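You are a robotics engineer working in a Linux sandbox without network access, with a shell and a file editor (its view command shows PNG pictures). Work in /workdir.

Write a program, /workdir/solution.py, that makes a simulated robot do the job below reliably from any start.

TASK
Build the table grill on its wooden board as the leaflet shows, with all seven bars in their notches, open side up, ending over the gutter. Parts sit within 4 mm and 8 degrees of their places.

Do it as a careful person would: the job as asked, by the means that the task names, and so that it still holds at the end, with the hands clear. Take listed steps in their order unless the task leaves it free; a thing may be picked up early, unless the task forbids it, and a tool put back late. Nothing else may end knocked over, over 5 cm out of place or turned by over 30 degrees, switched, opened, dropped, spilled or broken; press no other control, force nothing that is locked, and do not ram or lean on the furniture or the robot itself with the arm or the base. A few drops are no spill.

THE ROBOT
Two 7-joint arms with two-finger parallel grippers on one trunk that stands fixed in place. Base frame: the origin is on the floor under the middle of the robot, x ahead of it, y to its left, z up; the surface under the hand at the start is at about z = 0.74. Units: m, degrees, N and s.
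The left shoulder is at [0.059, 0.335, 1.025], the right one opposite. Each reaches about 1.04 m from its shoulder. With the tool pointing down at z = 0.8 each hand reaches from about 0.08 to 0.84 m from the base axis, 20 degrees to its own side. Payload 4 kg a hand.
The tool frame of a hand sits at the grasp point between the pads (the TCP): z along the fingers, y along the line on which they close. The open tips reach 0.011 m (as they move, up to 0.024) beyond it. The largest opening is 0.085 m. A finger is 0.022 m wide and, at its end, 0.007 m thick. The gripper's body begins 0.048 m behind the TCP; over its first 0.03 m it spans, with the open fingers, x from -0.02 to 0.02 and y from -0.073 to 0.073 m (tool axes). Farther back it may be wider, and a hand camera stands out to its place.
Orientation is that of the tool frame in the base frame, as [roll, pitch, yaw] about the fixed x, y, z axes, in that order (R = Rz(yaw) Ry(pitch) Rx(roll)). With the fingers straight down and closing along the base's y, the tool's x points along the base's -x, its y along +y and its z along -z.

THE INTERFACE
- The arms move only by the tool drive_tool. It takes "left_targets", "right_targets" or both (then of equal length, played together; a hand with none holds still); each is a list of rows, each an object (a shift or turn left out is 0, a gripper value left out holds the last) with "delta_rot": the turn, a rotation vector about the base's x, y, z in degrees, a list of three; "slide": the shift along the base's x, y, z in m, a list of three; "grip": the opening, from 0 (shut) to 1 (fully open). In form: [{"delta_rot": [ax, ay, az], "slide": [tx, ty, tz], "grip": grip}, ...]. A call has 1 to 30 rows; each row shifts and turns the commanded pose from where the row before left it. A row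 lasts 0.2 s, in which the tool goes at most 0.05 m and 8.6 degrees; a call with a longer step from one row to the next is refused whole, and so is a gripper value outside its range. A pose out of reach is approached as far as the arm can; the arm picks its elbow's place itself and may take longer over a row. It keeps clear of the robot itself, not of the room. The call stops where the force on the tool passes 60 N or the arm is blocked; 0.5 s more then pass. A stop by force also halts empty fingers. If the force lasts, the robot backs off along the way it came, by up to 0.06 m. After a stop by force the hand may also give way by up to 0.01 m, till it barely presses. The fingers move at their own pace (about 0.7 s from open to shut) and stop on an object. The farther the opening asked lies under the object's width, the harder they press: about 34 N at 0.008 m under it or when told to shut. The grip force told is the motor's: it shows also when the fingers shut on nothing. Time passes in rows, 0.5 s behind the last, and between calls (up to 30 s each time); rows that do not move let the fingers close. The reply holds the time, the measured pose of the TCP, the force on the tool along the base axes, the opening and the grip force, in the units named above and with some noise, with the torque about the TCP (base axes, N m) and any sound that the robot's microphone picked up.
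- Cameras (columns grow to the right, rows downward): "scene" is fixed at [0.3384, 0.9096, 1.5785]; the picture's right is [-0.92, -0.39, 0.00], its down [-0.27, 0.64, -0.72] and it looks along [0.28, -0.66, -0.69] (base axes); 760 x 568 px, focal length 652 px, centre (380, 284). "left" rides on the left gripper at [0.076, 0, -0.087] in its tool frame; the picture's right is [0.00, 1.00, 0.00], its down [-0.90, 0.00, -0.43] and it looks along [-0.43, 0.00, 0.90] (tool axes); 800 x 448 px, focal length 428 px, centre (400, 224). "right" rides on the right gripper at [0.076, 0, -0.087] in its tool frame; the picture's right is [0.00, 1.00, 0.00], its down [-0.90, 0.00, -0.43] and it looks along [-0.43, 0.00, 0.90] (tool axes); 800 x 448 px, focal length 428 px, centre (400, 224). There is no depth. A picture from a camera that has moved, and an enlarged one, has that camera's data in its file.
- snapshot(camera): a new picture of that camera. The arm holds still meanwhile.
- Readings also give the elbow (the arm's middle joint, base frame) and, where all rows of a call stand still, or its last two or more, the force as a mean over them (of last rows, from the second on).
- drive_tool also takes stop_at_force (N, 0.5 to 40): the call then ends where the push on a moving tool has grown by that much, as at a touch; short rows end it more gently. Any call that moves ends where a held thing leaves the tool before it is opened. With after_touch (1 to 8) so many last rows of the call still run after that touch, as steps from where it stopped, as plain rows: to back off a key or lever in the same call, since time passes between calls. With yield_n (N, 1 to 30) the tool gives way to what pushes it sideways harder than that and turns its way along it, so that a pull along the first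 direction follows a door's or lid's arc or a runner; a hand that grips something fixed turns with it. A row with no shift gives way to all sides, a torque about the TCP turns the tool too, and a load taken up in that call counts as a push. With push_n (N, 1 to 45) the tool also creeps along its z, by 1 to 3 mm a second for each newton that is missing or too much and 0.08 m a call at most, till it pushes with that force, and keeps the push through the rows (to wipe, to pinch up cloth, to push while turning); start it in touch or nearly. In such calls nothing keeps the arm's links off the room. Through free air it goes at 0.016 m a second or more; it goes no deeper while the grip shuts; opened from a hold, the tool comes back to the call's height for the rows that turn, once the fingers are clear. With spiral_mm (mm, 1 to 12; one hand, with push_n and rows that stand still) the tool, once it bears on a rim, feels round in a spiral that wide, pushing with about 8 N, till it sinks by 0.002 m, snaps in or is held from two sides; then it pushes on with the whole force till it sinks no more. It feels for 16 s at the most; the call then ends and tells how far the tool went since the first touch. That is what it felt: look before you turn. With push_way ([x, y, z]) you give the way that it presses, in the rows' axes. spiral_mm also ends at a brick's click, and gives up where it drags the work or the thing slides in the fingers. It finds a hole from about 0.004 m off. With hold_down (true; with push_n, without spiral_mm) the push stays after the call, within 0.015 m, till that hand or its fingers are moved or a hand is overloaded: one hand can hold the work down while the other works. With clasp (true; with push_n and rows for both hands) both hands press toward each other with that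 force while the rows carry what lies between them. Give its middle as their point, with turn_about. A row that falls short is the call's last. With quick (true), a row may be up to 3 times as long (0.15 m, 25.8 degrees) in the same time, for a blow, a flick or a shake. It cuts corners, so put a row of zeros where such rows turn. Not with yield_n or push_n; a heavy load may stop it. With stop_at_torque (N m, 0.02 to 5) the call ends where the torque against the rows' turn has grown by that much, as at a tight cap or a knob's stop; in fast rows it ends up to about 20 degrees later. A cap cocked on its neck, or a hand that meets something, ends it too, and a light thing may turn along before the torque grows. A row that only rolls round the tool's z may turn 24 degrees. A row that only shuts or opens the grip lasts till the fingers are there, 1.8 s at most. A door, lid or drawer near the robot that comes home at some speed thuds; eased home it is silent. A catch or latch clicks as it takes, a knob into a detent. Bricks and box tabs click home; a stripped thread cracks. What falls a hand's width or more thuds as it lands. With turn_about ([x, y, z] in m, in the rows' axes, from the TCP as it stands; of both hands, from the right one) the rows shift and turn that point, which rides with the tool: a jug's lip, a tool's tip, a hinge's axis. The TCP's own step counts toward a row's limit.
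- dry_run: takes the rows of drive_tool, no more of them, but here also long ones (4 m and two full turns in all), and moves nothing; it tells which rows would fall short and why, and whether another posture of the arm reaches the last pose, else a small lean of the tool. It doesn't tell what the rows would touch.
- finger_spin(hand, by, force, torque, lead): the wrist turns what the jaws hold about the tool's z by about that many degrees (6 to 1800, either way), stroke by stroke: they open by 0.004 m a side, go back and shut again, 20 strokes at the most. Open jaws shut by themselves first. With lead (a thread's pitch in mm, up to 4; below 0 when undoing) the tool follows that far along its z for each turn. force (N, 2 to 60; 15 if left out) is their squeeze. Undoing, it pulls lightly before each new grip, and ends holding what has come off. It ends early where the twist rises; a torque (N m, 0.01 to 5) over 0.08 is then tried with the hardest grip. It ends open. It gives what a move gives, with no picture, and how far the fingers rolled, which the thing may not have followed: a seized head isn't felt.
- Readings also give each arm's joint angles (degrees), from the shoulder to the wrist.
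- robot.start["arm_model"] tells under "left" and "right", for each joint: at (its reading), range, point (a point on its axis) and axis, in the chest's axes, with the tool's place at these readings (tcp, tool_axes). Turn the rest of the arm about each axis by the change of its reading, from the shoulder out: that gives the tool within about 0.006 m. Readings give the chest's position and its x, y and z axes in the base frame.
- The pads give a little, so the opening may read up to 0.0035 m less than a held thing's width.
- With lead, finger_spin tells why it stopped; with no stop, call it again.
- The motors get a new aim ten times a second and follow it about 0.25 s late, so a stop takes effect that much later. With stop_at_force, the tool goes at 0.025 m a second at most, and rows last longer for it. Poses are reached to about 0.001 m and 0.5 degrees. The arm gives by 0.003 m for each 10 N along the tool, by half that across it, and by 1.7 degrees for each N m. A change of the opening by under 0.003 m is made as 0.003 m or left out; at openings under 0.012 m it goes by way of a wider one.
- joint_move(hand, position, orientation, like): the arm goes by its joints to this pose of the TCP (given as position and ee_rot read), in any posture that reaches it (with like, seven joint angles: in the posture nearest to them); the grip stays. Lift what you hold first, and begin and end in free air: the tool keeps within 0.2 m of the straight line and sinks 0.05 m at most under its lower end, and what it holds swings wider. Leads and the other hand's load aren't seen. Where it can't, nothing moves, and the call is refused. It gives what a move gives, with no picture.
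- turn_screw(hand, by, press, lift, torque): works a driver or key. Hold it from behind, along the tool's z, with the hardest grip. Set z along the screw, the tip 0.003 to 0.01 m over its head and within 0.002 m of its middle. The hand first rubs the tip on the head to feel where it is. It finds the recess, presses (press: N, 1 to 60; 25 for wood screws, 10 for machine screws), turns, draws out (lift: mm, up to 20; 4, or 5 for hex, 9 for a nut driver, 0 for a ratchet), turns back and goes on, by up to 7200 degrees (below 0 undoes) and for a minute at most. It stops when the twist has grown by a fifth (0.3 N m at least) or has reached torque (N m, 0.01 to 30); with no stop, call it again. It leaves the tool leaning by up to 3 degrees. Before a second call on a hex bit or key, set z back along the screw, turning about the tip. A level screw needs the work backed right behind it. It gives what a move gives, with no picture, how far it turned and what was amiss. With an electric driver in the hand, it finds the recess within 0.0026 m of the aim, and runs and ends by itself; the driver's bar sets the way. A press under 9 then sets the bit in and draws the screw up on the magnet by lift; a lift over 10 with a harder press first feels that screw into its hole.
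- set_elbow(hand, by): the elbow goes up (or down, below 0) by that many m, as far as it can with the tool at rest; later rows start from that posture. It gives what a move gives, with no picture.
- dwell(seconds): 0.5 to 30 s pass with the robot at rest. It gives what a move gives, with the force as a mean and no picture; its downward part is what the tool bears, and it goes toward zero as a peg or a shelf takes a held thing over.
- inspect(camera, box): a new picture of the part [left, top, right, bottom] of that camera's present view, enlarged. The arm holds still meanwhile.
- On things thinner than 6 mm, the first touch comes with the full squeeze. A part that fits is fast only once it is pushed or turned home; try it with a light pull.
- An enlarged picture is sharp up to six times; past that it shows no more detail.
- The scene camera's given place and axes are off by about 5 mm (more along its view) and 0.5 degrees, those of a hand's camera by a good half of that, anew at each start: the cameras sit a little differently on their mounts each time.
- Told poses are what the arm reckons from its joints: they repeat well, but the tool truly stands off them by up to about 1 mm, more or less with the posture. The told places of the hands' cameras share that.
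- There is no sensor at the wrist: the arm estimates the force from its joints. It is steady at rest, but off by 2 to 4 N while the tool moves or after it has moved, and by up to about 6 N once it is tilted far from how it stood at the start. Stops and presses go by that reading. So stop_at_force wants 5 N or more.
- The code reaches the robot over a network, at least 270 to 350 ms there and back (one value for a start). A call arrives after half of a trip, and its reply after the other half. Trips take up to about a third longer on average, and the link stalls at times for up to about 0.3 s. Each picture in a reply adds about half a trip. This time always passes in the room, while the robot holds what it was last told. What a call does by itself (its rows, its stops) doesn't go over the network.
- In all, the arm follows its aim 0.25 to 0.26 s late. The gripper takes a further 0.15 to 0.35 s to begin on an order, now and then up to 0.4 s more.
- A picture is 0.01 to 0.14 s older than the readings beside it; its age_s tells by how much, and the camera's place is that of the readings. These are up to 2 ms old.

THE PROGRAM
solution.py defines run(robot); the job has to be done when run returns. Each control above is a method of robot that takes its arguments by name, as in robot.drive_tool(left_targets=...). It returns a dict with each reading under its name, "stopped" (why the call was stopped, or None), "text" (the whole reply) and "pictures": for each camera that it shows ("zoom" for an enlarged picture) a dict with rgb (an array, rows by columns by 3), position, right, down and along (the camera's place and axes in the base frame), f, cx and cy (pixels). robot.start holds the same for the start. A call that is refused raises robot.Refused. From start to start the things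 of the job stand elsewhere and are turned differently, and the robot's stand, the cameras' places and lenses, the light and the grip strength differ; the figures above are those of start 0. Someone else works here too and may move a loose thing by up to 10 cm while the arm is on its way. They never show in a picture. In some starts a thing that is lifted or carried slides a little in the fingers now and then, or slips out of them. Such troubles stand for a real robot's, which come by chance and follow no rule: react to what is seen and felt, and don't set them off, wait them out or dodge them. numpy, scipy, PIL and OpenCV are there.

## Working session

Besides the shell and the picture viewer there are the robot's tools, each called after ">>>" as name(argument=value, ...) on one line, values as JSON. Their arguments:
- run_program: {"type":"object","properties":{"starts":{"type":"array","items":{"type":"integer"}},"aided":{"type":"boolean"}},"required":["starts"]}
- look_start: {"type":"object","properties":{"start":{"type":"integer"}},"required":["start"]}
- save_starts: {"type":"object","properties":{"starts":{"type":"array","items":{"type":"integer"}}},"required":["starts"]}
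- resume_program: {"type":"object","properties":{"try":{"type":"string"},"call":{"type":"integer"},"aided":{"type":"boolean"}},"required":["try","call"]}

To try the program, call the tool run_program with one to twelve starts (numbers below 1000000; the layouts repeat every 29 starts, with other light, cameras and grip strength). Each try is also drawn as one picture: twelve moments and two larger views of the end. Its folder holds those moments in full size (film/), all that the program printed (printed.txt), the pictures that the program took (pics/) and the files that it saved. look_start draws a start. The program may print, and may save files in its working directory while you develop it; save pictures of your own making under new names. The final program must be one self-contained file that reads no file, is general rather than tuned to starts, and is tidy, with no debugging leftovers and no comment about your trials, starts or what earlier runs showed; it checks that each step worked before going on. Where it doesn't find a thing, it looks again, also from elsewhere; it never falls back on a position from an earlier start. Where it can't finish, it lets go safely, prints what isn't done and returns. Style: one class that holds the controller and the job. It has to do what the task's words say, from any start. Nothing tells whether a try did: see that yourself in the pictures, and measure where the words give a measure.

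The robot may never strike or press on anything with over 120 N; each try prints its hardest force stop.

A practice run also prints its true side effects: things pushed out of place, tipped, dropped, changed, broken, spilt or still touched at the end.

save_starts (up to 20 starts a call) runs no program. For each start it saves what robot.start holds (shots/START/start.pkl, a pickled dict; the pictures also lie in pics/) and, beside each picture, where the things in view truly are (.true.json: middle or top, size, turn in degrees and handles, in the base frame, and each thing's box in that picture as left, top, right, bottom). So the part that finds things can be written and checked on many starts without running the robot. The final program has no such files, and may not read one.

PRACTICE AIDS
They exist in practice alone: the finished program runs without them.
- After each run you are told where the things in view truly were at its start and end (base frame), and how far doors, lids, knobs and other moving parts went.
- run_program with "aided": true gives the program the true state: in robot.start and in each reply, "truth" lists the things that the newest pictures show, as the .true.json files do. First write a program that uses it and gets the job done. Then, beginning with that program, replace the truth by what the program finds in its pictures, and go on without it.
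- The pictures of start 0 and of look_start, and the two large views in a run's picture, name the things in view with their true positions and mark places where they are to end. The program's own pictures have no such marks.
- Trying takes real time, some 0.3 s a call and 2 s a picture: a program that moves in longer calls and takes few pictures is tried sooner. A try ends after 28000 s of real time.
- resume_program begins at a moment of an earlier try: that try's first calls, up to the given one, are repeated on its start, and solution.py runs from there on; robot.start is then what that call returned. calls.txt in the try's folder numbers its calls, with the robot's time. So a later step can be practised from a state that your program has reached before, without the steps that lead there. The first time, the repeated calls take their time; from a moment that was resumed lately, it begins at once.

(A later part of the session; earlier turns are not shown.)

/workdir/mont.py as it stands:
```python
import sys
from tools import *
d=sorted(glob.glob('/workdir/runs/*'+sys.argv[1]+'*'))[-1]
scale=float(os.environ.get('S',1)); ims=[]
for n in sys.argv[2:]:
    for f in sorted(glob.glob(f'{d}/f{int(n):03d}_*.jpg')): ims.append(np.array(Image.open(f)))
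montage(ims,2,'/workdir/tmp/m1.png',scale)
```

```bash
cd /workdir && grep " thing bar" runs/030_start101/log.txt | awk '$1>800' | sed 's/  */ /g' | cut -c1-90 | head -24; ./lg 030 101 875 1200 150 | grep "HUNT#\|TROUBLE\|DROP\|PLAN" | sed 's/ around.*//; s/ take.*//'; ./lg 030 101 755 770 150 | grep "fit#"; ./py mont.py 030_start101 96
```

```text
 908.1 thing bar [604.5 111.1 860.0|0.0 0.0 -0.6] 0 0.70
 908.1 thing bar [541.1 -311.4 739.9|0.3 0.2 6.5] None 1.00
 908.1 thing bar [539.0 -359.0 740.0|0.0 0.0 -0.5] None 0.44
 908.1 thing bar [525.5 -434.5 740.0|0.0 0.0 174.0] None 0.44
 908.1 thing bar [529.5 -524.7 740.0|0.0 0.0 158.3] None 0.35
 908.1 thing bar [518.0 -273.2 764.9|-95.2 0.3 0.8] None 1.00
 908.1 thing bar [604.9 111.0 860.7|1.1 0.0 179.1] None 1.00
1220.2 thing bar [604.5 111.0 860.0|0.0 0.0 -0.7] 0 0.70
1220.2 thing bar [603.7 45.0 860.0|0.0 0.0 -0.7] 2 0.75
1220.2 thing bar [603.3 12.0 860.0|0.0 0.0 -0.7] 3 0.73
1220.2 thing bar [602.8 -21.0 860.0|0.0 0.0 -0.7] 4 0.77
1220.2 thing bar [604.1 78.0 860.0|0.0 0.0 -0.7] 1 0.83
1220.2 thing bar [550.0 -388.6 739.5|0.1 -0.1 164.9] None 1.00
1220.2 thing bar [530.0 -232.0 739.4|-0.8 -0.1 1.3] None 1.00
1366.5 thing bar [603.9 45.1 860.0|0.0 0.0 -0.7] 2 0.75
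1366.5 thing bar [603.5 12.1 860.0|0.0 0.0 -0.7] 3 0.73
1366.5 thing bar [603.1 -20.9 860.0|0.0 0.0 -0.7] 4 0.77
1366.5 thing bar [604.3 78.1 860.0|0.0 0.0 -0.7] 1 0.83
1366.5 thing bar [602.3 -86.9 860.0|0.0 0.0 -0.7] 6 0.72
1366.5 thing bar [602.7 -53.9 860.0|0.0 0.0 -0.7] 5 0.74
1366.5 thing bar [514.6 -265.5 740.0|0.0 0.0 0.9] None 0.45
 879 HUNT#60 bar ev 244 q 0.50 w 0.25 [518 -273.2 764.9|-95.2 0.3 0.8] TRUE(-3 0 -16 h-2)
 908.1 HUNT#61 bar ev 59 q 0.79 w 0.68 [604.9 111 860.7|1.1 0 179.1] TRUE(0 1 -1 h-0)
 908.1 PLAN bar cost 4.6 seat 1 part [604.9 111 860.7|1.1 0 179.1]
 969.1 PLAN bar cost 2.3 seat 2 part [541.1 -311.4 739.9|0.3 0.2 6.5]
1024.1 PLAN bar cost 1.9 seat 3 part [539 -359 740|0 0 -0.5]
1074.4 PLAN bar cost 1.8 seat 4 part [525.5 -434.5 740|0 0 174]
1124 PLAN bar cost 1.9 seat 5 part [529.5 -524.7 740|0 0 158.3]
1154.6 TEST DROP bar [549.7 -387.8 919.5|0 -0.1 165.5] 11 22
1159.2 TROUBLE in drive : the fingers are empty
1197.6 HUNT#84 bar ev 604 q 0.61 w 0.49 [550 -388.6 739.5|0.1 -0.1 164.9] TRUE(0 1 1 h-0)
 758.8 fit#56 bar held q 0.68 w 0.60 base 0.74 (-0.1 0 0|-0.1 -0.1 0) TRUE(1 1 -0 h-0)
 765.5 fit#57 bar free q 0.72 w 0.58 base 0.75 (-0.1 0.4 0.1|0.2 0 -0.1) TRUE(1 0 -0 h-0)
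```

View /workdir/tmp/m1.png

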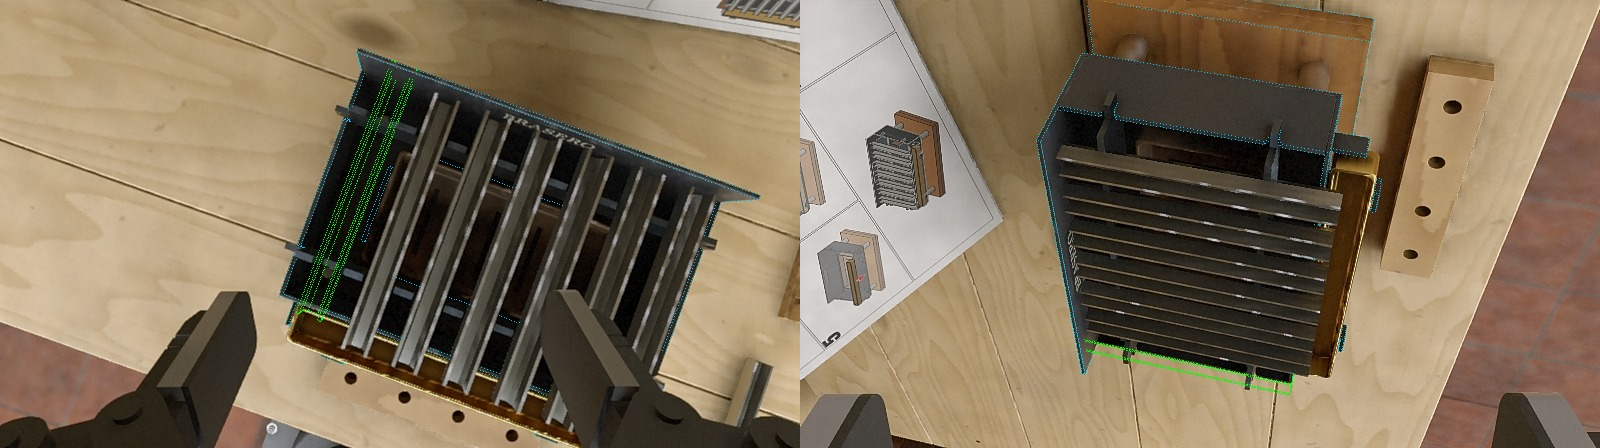

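```bash
cd /workdir; wc -l src/*.py; cat build.sh
```

```text
   74 src/p0_head.py
  214 src/p1_shapes.py
  242 src/p2_vision.py
  313 src/p3_find.py
  320 src/p4_arms.py
  688 src/p5_job.py
 1851 total
#!/bin/bash
# build.sh [final | extra.py]
cd /workdir
if [ "$1" = final ]; then cat src/p*.py > solution.py
else cat src/p*.py | sed 's/quality=quality, weakest=weakest/quality=quality, weakest=weakest, step=x/; s/ error=error(x, 0),/ error=error(x, 0), far_error=error(x, 1),/' | cat - tmp/debug.py $1 > solution.py; fi
python3 -m py_compile solution.py && wc -l solution.py
```

```bash
cd /workdir; cat src/p0_head.py src/p3_find.py
```

```text
"""Builds the table grill: legs, fire pan, ember pan, gutter, rails and bars, in the leaflet's order.

Every part is known by its shape. The hand cameras find the parts by colour and fit the shapes to
the pictures' edges, on the table, in the hand and in their seats. Poses are 4 x 4 matrices in the
base frame (m); shapes are given in mm.
"""
import itertools
from contextlib import suppress
from functools import lru_cache
from types import SimpleNamespace

import cv2
import numpy as np
from scipy.spatial import ConvexHull
from scipy.spatial.transform import Rotation

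MM = 0.001
DEG = np.pi / 180
TABLE = 0.74
UP = np.array([0.0, 0.0, 1.0])
HANDS = ("left", "right")
RANDOM = np.random.default_rng(0)


# ---------------------------------------------------------------- poses

def frame(position=(0, 0, 0), axes=np.eye(3)):
    pose = np.eye(4)
    pose[:3, :3], pose[:3, 3] = axes, position
    return pose


def shift(x=0.0, y=0.0, z=0.0):
    return frame((x, y, z))


def turn(axes, degrees):
    return frame(axes=Rotation.from_euler(axes, degrees, degrees=True).as_matrix())


def twist(x):
    """The pose of a shift x[:3] and a rotation vector x[3:]."""
    return frame(x[:3], cv2.Rodrigues(np.asarray(x[3:6], float))[0])


def inverse(pose):
    return frame(-pose[:3, 3] @ pose[:3, :3], pose[:3, :3].T)


def carry(pose, points):
    return np.asarray(points) @ pose[:3, :3].T + pose[:3, 3]


def unit(vector):
    vector = np.asarray(vector, float)
    return vector / np.maximum(np.linalg.norm(vector, axis=-1, keepdims=True), 1e-12)


def heading(pose):
    return np.degrees(np.arctan2(pose[1, 0], pose[0, 0]))


def rotation_between(a, b):
    """The rotation vector (degrees, base axes) that turns pose a into pose b."""
    return Rotation.from_matrix(b[:3, :3] @ a[:3, :3].T).as_rotvec(degrees=True)


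def spread(x=0.0, y=0.0, z=0.0, roll=0.0, pitch=0.0, yaw=0.0):
    """Standard deviations of a pose, from mm and degrees."""
    return np.array([x * MM, y * MM, z * MM, roll * DEG, pitch * DEG, yaw * DEG])


LEVEL, ON_SIDE, UPSIDE_DOWN, LYING = np.eye(4), turn("x", 90), turn("x", 180), turn("y", 90)



# ---------------------------------------------------------------- finding things on the table

CELL, LAYER = 0.002, 0.004
GRID_X, GRID_Y = np.arange(0.26, 1.1, CELL), np.arange(-0.74, 0.82, CELL)
STEEL, WARM, ODD, WHITE = range(BINS, BINS + 4)
COLOURS = dict(board=WARM, pan=ODD, leaflet=WHITE, ember=ODD, gutter=ODD, full_rack=ODD, rail=STEEL, bar=STEEL, leg=STEEL)
STANDS = ("leaflet", "block", "rack", "full_rack")
BAR_ROLLS = (0, 56.3, 90, 180, -90, -56.3)
RESTS = dict(leg=[LEVEL, LYING], gutter=[turn("x", roll) for roll in (0, 90, 180, -90)], rail=[ON_SIDE],
             bar=[turn("x", roll) for roll in BAR_ROLLS])


def ramp(value, low, high):
    return np.clip((value - low) / (high - low), 0, 1)


def colour_maps(view):
    """For each pixel how like steel it is, how much warmer than the table, how unlike the table and how white."""
    smooth = cv2.GaussianBlur(view.rgb.astype(np.float32), (0, 0), 1.0)
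    warmth, light = np.log((smooth[..., 0] + 14) / (smooth[..., 2] + 14)), smooth[..., 1]
    wood = (light > np.median(light)) & (warmth > 0.2)
    warmth, light = (image / np.median(image[wood] if wood.any() else image) for image in (warmth, light))
    grey, warm = ramp(warmth, 0.75, 0.45), ramp(warmth, 1.25, 1.6)
    narrow = ramp(light / cv2.morphologyEx(light + 0.02, cv2.MORPH_CLOSE, np.ones((35, 35), np.uint8)), 0.75, 0.45)
    return [np.maximum(grey, narrow * (1 - warm)), warm, np.max([grey, warm, ramp(light, 0.75, 0.5)], 0),
            grey * ramp(light, 0.6, 0.9)]


def clue_maps(view):
    """The view's nearness to edges (by direction, less what clutter gives) and its colours."""
    edges = (cv2.LUT(distances, nearness(2.0, 0.6)) for distances in view.distances)
    maps = itertools.chain((image - 0.5 * cv2.blur(image, (61, 61)) for image in edges), colour_maps(view))
    return np.array([(255 * image.clip(0, 1)).astype(np.uint8) for image in maps])


def skyline(view, blockers):
    """For each of the view's pixels, up to what height over the table (mm) these shapes hide what lies there."""
    heights = np.zeros(view.rgb.shape[:2], np.uint8)
    pieces = [carry(pose, piece) for shape, pose in view.blockers + blockers for piece in shape.pieces]
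    for corners in sorted(pieces, key=lambda corners: corners[:, 2].max()):
        points = carry(inverse(view.eye), corners)
        if points[:, 2].min() > 0.02:
            top = min((corners[:, 2].max() - TABLE) / MM + 8, 255)
            cv2.fillConvexPoly(heights, cv2.convexHull(project(view, points).astype(np.int32)), top)
    heights[[0, -1]] = heights[:, [0, -1]] = 255
    return cv2.dilate(heights, np.ones((5, 5), np.uint8))


def clues_at(layers, height, xs=GRID_X, ys=GRID_Y):
    """The views' clues, brought to a level grid at this height and averaged: [kind of clue, x, y]."""
    total = np.zeros((BINS + 4, len(xs), len(ys)), np.uint16)
    seen = np.zeros(total.shape[1:], np.float32)
    angles = np.arange(BINS) * np.pi / BINS
    for view, maps, cover in layers:
        back = inverse(view.eye)
        points = carry(back, np.stack(np.broadcast_arrays(xs[::8, None], ys[::8], height), -1))
        rough = project(view, points)
        inside = np.argwhere(((rough > -40) & (rough < view.size + 40)).all(-1))
        if not len(inside):
            continue
        area = tuple(slice(8 * low, 8 * high + 1) for low, high in zip(inside.min(0), inside.max(0)))
        points = carry(back, np.stack(np.broadcast_arrays(xs[area[0], None], ys[area[1]], height), -1))
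        column, row = np.moveaxis(np.rint(project(view, points)).clip(0, view.size - 1).astype(np.int32), -1, 0)
        weight = cover[row, column] <= min((height - TABLE) / MM, 254)
        flat, slope = row * view.size[0] + column, (points[::8, ::8, :2] / points[::8, ::8, 2:]).astype(np.float32)
        for k, way in enumerate(np.c_[-np.sin(angles), np.cos(angles), 0 * angles] @ back[:3, :3].T):
            along = way[:2] - slope * way[2]
            bins = np.rint(np.arctan2(-along[..., 0], along[..., 1]) / np.pi * BINS).astype(np.int32) % BINS
            bins = cv2.resize(bins, flat.shape[::-1], interpolation=cv2.INTER_NEAREST)
            total[(k,) + area] += maps.ravel()[bins * cover.size + flat] * weight
        total[(slice(BINS, None),) + area] += maps[BINS:, row, column] * weight
        seen[area] += weight
    return (total / (seen + 0.3)).astype(np.uint8)


def resting(kind, axes):
    """The shape's pose when it lies on the table's origin with these axes."""
    return shift(z=TABLE - carry(axes, SHAPES[kind].hull)[:, 2].min()) @ axes


def template(shape, pose):
    """What the shape shows from above: points on its edges with their directions, and points on its top."""
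    eye = frame((0, 0, 3), DOWN)
    above = SimpleNamespace(eye=eye, f=1000, centre=np.zeros(2) + 500, size=np.zeros(2) + 1000, blockers=[])
    index, _, weights = visible_edges(above, shape, inverse(eye) @ pose, [])
    ceiling = carry(pose, shape.hull)[:, 2].min() + 0.085
    low = carry(pose, shape.points[index])[:, 2] < ceiling
    index, weights = index[low], weights[low]
    ways = shape.tangents[index] @ pose[:3, :3].T
    angles = np.arctan2(-ways[:, 0], ways[:, 1])
    bins = np.rint(angles / np.pi * BINS).astype(int) % BINS
    chance = weights ** 2 / np.sqrt(np.bincount(bins, weights ** 2)[bins] + 10)
    pick = np.searchsorted(np.cumsum(chance), (np.arange(72) + 0.5) / 72 * chance.sum())
    inner = carry(pose, shape.inner)
    top = inner[~hidden(carry(inverse(eye), inner + 3 * MM * UP), shape, inverse(eye) @ pose)
                & (inner[:, 2] < ceiling)]
    return carry(pose, shape.points[index[pick]]), angles[pick], top[:24]


def candidates(clues, kind, pose, yaws):
    """The poses, turned and shifted over the grid, at which the clues speak most for the thing, with their scores."""
    points, angles, top = template(SHAPES[kind], pose)
    margin = int(np.linalg.norm(np.vstack([points, top])[:, :2], axis=1).max() / CELL) + 2
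    best, best_yaw = (np.zeros((len(GRID_X), len(GRID_Y)), np.float32) for _ in range(2))

    def gather(spots, channels, yaw):
        total = np.zeros(np.add(best.shape, 2 * margin), np.uint16)
        for (i, j), z, channel in zip(margin - np.rint(carry(turn("z", yaw), spots)[:, :2] / CELL).astype(int),
                                      spots[:, 2], channels):
            total[i:i + len(GRID_X), j:j + len(GRID_Y)] += clues(round((z - TABLE) / LAYER))[channel]
        return total[margin:-margin, margin:-margin] / np.float32(255 * len(spots))

    for yaw in yaws:
        score = gather(points, np.rint((angles / np.pi + yaw / 180) * BINS).astype(int) % BINS, yaw)
        if kind in COLOURS:
            score *= 0.04 + gather(top, [COLOURS[kind]] * len(top), yaw)
        best_yaw[score > best] = yaw
        np.maximum(best, score, out=best)
    peaks = np.argwhere((best == cv2.dilate(best, np.ones((7, 7), np.uint8))) & (best > 0.06))
    peaks = peaks[np.argsort(-best[tuple(peaks.T)])[:80]]
    return [(best[i, j], shift(GRID_X[i], GRID_Y[j]) @ turn("z", best_yaw[i, j]) @ pose) for i, j in peaks]


def table_area(views, things):
    """Which cells of the grid surely lie on the table: the hull of the largest patch of bare wood and of the things."""
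    layers = [(view, 255 - view.clues, skyline(view, [])) for view in views]
    bare = cv2.morphologyEx((clues_at(layers, TABLE)[ODD] > 140).astype(np.uint8), cv2.MORPH_OPEN, np.ones((3, 3)))
    patches = cv2.findContours(cv2.dilate(bare, np.ones((7, 7))), cv2.RETR_EXTERNAL, cv2.CHAIN_APPROX_SIMPLE)[0]
    cells = [np.rint((thing.pose[1::-1, 3] - (GRID_Y[0], GRID_X[0])) / CELL) for thing in things]
    cells += list(max(patches, key=cv2.contourArea)[:, 0]) if patches else []
    area = cv2.fillConvexPoly(np.zeros(bare.shape, np.uint8), cv2.convexHull(np.array(cells, np.int32)), 1)
    return cv2.erode(area, np.ones((7, 7))) > 0


def yaws_for(kind, axes):
    if kind == "leg":
        return [0] if axes is LEVEL else range(0, 180, 10)
    if kind == "leaflet":
        return range(-135, -44, 2)
    return range(0, 360 if kind == "pan" or axes is ON_SIDE else 180, 3)


def thing_at(kind, pose, score=1.0):
    return SimpleNamespace(kind=kind, pose=pose, score=score, seat=None, fetched=False, fallen=False)


def outlines(things):
    return [(SHAPES[thing.kind], thing.pose) for thing in things]


def overlaps(kind, pose, things, slack=0.0):
    """Whether a thing at this pose would reach into one of the things, by more than errors (and slack, in mm) explain."""
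    return any(gap(SOLIDS[kind], pose, SOLIDS[thing.kind], thing.pose, 0) / MM + slack
               < (-1.2 if thing.kind in ("pan", "ember", "gutter", "rail", "leaflet") else -3) for thing in things)


def find(views, wanted, known, height=0.0, earlier=()):
    """Up to wanted[kind] things of each kind that rest this high over the table, clear of all other things.

    The places at which things were seen earlier are tried as well. A fallen part may lie on a stand.
    """
    layers = [(view, view.clues, skyline(view, outlines(known))) for view in views]
    clues = lru_cache(None)(lambda level: clues_at(layers, TABLE + LAYER * level))
    queue = [(-score, 0, kind, pose, score) for kind in wanted if wanted[kind]
             for axes in RESTS.get(kind, [LEVEL])[:2 if kind == "leg" else 1]
             for score, pose in candidates(clues, kind, shift(z=height) @ resting(kind, axes), yaws_for(kind, axes))]
    queue += [(-0.15, 0, thing.kind, thing.pose, 0.15) for thing in earlier if wanted.get(thing.kind)]
    found = []
    while queue:
        queue.sort(key=lambda entry: -entry[0])
        rank, fitted, kind, pose, score = queue.pop()
        if sum(thing.kind == kind for thing in found) == wanted[kind] or -rank < 0.07:
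            continue
        if overlaps(kind, pose, [thing for thing in known + found if not (thing.fallen and kind in STANDS)], 0 if fitted else 1.3):
            continue
        if fitted:
            found.append(thing_at(kind, pose, -rank))
        else:
            result = fit_pose(views, SHAPES[kind], pose, spread(3, 3, yaw=2), outlines(known + found), frame(pose[:3, 3]))
            queue.append((-score * ramp(result.quality, 0.2, 0.55), 1, kind, result.pose, score))
    return found


# ---------------------------------------------------------------- finding a part that has fallen

SLOPES = (0, -3, 3, -6, 6, -10, 10, -15, 15, -21, 21, -28, 28, -36, 36)
FOOTPRINTS = dict(leg=[(LEVEL, 4, 4), (LYING, 44, 4)], pan=[(LEVEL, 240, 150)], ember=[(LEVEL, 160, 74)],
                  gutter=[(LEVEL, 212, 16)], rail=[(ON_SIDE, 240, 24), (LEVEL, 230, 2)], bar=[(LEVEL, 152, 4)])


def relief(things, xs=GRID_X, ys=GRID_Y):
    """How high the things reach over each cell of a grid."""
    heights = np.full((len(xs), len(ys)), TABLE, np.float32)
    pieces = [carry(thing.pose, piece) for thing in things for piece in SOLIDS[thing.kind].pieces]
    for corners in sorted(pieces, key=lambda corners: corners[:, 2].max()):
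        cells = (corners[:, 1::-1] - (ys[0], xs[0])) / CELL
        cv2.fillConvexPoly(heights, cv2.convexHull(np.rint(cells).astype(np.int32)), corners[:, 2].max())
    return heights


def discount(view, things):
    """Gives the view clues in which the edges of these things count for nothing."""
    known = np.ones(view.distances.shape, np.uint8)
    for k, (shape, pose) in enumerate(outlines(things)):
        seen = inverse(view.eye) @ pose
        index, normals, _ = visible_edges(view, shape, seen, outlines(things[:k] + things[k + 1:]))
        columns, rows = np.rint(project(view, carry(seen, shape.points[index]))).astype(int).T
        for aside in (-1.3, 0, 1.3):
            known[np.rint(np.arctan2(normals[:, 1], normals[:, 0]) / np.pi * BINS + aside).astype(int) % BINS, rows, columns] = 0
    view.news = np.array([cv2.distanceTransform(image, cv2.DIST_L2, 3) > 4 for image in known])
    view.clues = clue_maps(view)
    view.clues[:BINS] *= view.news


def landing(heights, length, width, tilts):
    """For each cell, how high the middle of a plate (mm) comes to rest over it, and with which of the tilts."""
    u, v = CELL * np.indices(heights.shape, np.float32)
    levels = []
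    for tilt in tilts:
        plane = (-tilt[0, 2] / tilt[2, 2] * u - tilt[1, 2] / tilt[2, 2] * v).astype(np.float32)
        plate = np.ones([int(size * MM / CELL) | 1 for size in (length * tilt[0, 0], width * tilt[1, 1])], np.uint8)
        levels.append(cv2.dilate(heights - plane, plate) + plane)
    return np.min(levels, 0), np.argmin(levels, 0)


def perches(views, kind, things, around, reach):
    """The poses in which a part would lie on the things near this place and that the clues speak for, the best first."""
    shape = SHAPES[kind]
    half = int((reach + np.linalg.norm(shape.high - shape.low) / 2 + 0.03) / CELL)
    xs, ys = (middle + CELL * np.arange(-half, half + 1) for middle in around[:2])
    heights, layers = relief(things, xs, ys), [(view, view.clues, skyline(view, [])) for view in views]
    volume = np.array([clues_at(layers, z, xs, ys) for z in np.arange(TABLE, min(heights.max(), TABLE + 0.15) + 0.08, LAYER)])
    cells = np.argwhere(np.hypot(*np.indices(heights.shape) - half) * CELL < reach)
    strides, entries = np.array(volume.strides)[[2, 3, 0]], []
    for axes, length, width in FOOTPRINTS[kind]:
        hull = carry(axes, shape.hull)
        rest = shift(y=-(hull[:, 1].min() + hull[:, 1].max()) / 2 * (kind != "pan"), z=-hull[:, 2].min()) @ axes
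        points, angles, top = template(shape, rest)
        tilts = np.array([turn(axis, slope) for axis in "yx"[:1 + (width > 50)] for slope in SLOPES[:None if length > 10 else 1]])
        for yaw in yaws_for(kind, axes):
            spin = turn("z", yaw)
            turned = cv2.warpAffine(heights, cv2.getRotationMatrix2D((half, half), yaw, 1), heights.shape,
                                    flags=cv2.INTER_NEAREST | cv2.WARP_INVERSE_MAP, borderMode=cv2.BORDER_REPLICATE)
            level, tilt = (image[tuple(cells.T)] for image in landing(turned, length, width, tilts))
            spots = np.c_[np.rint((cells - half) @ spin[:2, :2].T) + half, (level - TABLE) / LAYER]
            channels = np.r_[np.rint((angles / np.pi + yaw / 180) * BINS) % BINS, [COLOURS[kind]] * len(top)]
            offsets = np.rint([carry(spin @ each, np.vstack([points, top])) / (CELL, CELL, LAYER) for each in tilts]) @ strides
            offsets = (offsets + channels * volume.strides[1]).astype(np.int32)
            clues = volume.take((np.rint(spots) @ strides).astype(np.int32)[:, None] + offsets[tilt], mode="clip")
            scores = clues[:, :len(points)].mean(1) / 255 * (0.2 + clues[:, len(points):].mean(1) / 255)
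            entries += [(scores[k], shift(xs[int(spots[k, 0])], ys[int(spots[k, 1])], level[k]) @ spin @ tilts[tilt[k]] @ rest)
                        for k in np.argsort(-scores)[:150]]
    seen = []
    for score, pose in sorted(entries, key=lambda entry: -entry[0]):
        if all(apart(kind, pose, other) > 0.007 for other in seen):
            seen.append(pose)
            yield pose


def apart(kind, pose, other):
    """About how far the part's outline at one pose lies from that at the other."""
    a, b = (carry(each, SHAPES[kind].hull) for each in (pose, other))
    return np.linalg.norm(a[:, None] - b, axis=-1).min(1).mean()


def evidence(views, shape, pose, blockers):
    """How much new edge the pictures show where the shape has edges, less how much they lack."""
    terms = [(view, shape, lambda x, seen=inverse(view.eye) @ pose: seen, blockers) for view in views]
    total = 0.0
    for edges in visible_lines(terms, np.zeros(1), [0]):
        match = edge_match(edges, edges.pixels) - 0.35
        columns, rows = np.rint(edges.pixels).astype(int).T
        total += edges.weights @ np.where(edges.view.news[edges.bins, rows, columns], match, np.minimum(match, 0))
    return total


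def lies_flat(kind, pose):
    """Whether a low part lies on the table from end to end."""
    return middle_of(kind, pose)[2] < TABLE + 0.016 and abs(pose[2, 0]) < 0.03


def best_side(views, kind, pose, things, rolls=()):
    """The fit of a bar or gutter at this place with the roll that suits the pictures best; a near tie goes to the open side."""
    def worth(seen):
        up = seen.pose[2, 2]
        return seen.quality + seen.weakest + (0.12 * (up > 0.98) if kind == "bar" else 0.21 * abs(up) + 0.04 * up)

    middle, centre = middle_of(kind, pose), frame(-middle_of(kind, LEVEL))
    if lies_flat(kind, pose):
        pivot, sigma = frame(middle) @ turn("z", heading(pose)), spread(3, 3, 0.7, 1, 0.3, 2)
        poses = [shift(z=-middle[2]) @ pivot @ resting(kind, turn("x", roll) @ centre) for roll in rolls or BAR_ROLLS]
    else:
        pivot, sigma = frame(middle, pose[:3, :3]), spread(3, 3, 3, 8, 2, 2)
        poses = [pivot @ turn("x", roll) @ centre for roll in rolls or range(0, 360, 45)]
    return max((fit_pose(views, SHAPES[kind], each, sigma, outlines(things), pivot) for each in poses), key=worth)


def find_fallen(views, kind, things, around, guesses, rolls):
    """The best fit of a part that lies any way up near this place, also on other things."""
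    for view in views:
        discount(view, things)
    shape, blockers = SHAPES[kind], outlines(things)
    sigma = spread(3, 3, 3, *dict(leg=(5, 5, 0), pan=(2, 2, 2), ember=(3, 2, 2)).get(kind, (8, 2, 2)))
    fits = [fit_pose(views, shape, pose, sigma, blockers, frame(middle_of(kind, pose), pose[:3, :3]))
            for pose in guesses + list(itertools.islice(perches(views, kind, things, around, 0.13), 12))]
    fits.sort(key=lambda seen: -evidence(views, shape, seen.pose, blockers))
    fits = [best_side(views, kind, seen.pose, things, rolls) if kind in ("bar", "gutter")
            else fit_pose(views, shape, seen.pose, sigma / 2, blockers) for seen in fits[:2]]
    for seen in fits:
        seen.evidence = evidence(views, shape, seen.pose, blockers)
    return max(fits, key=lambda seen: seen.evidence)
```

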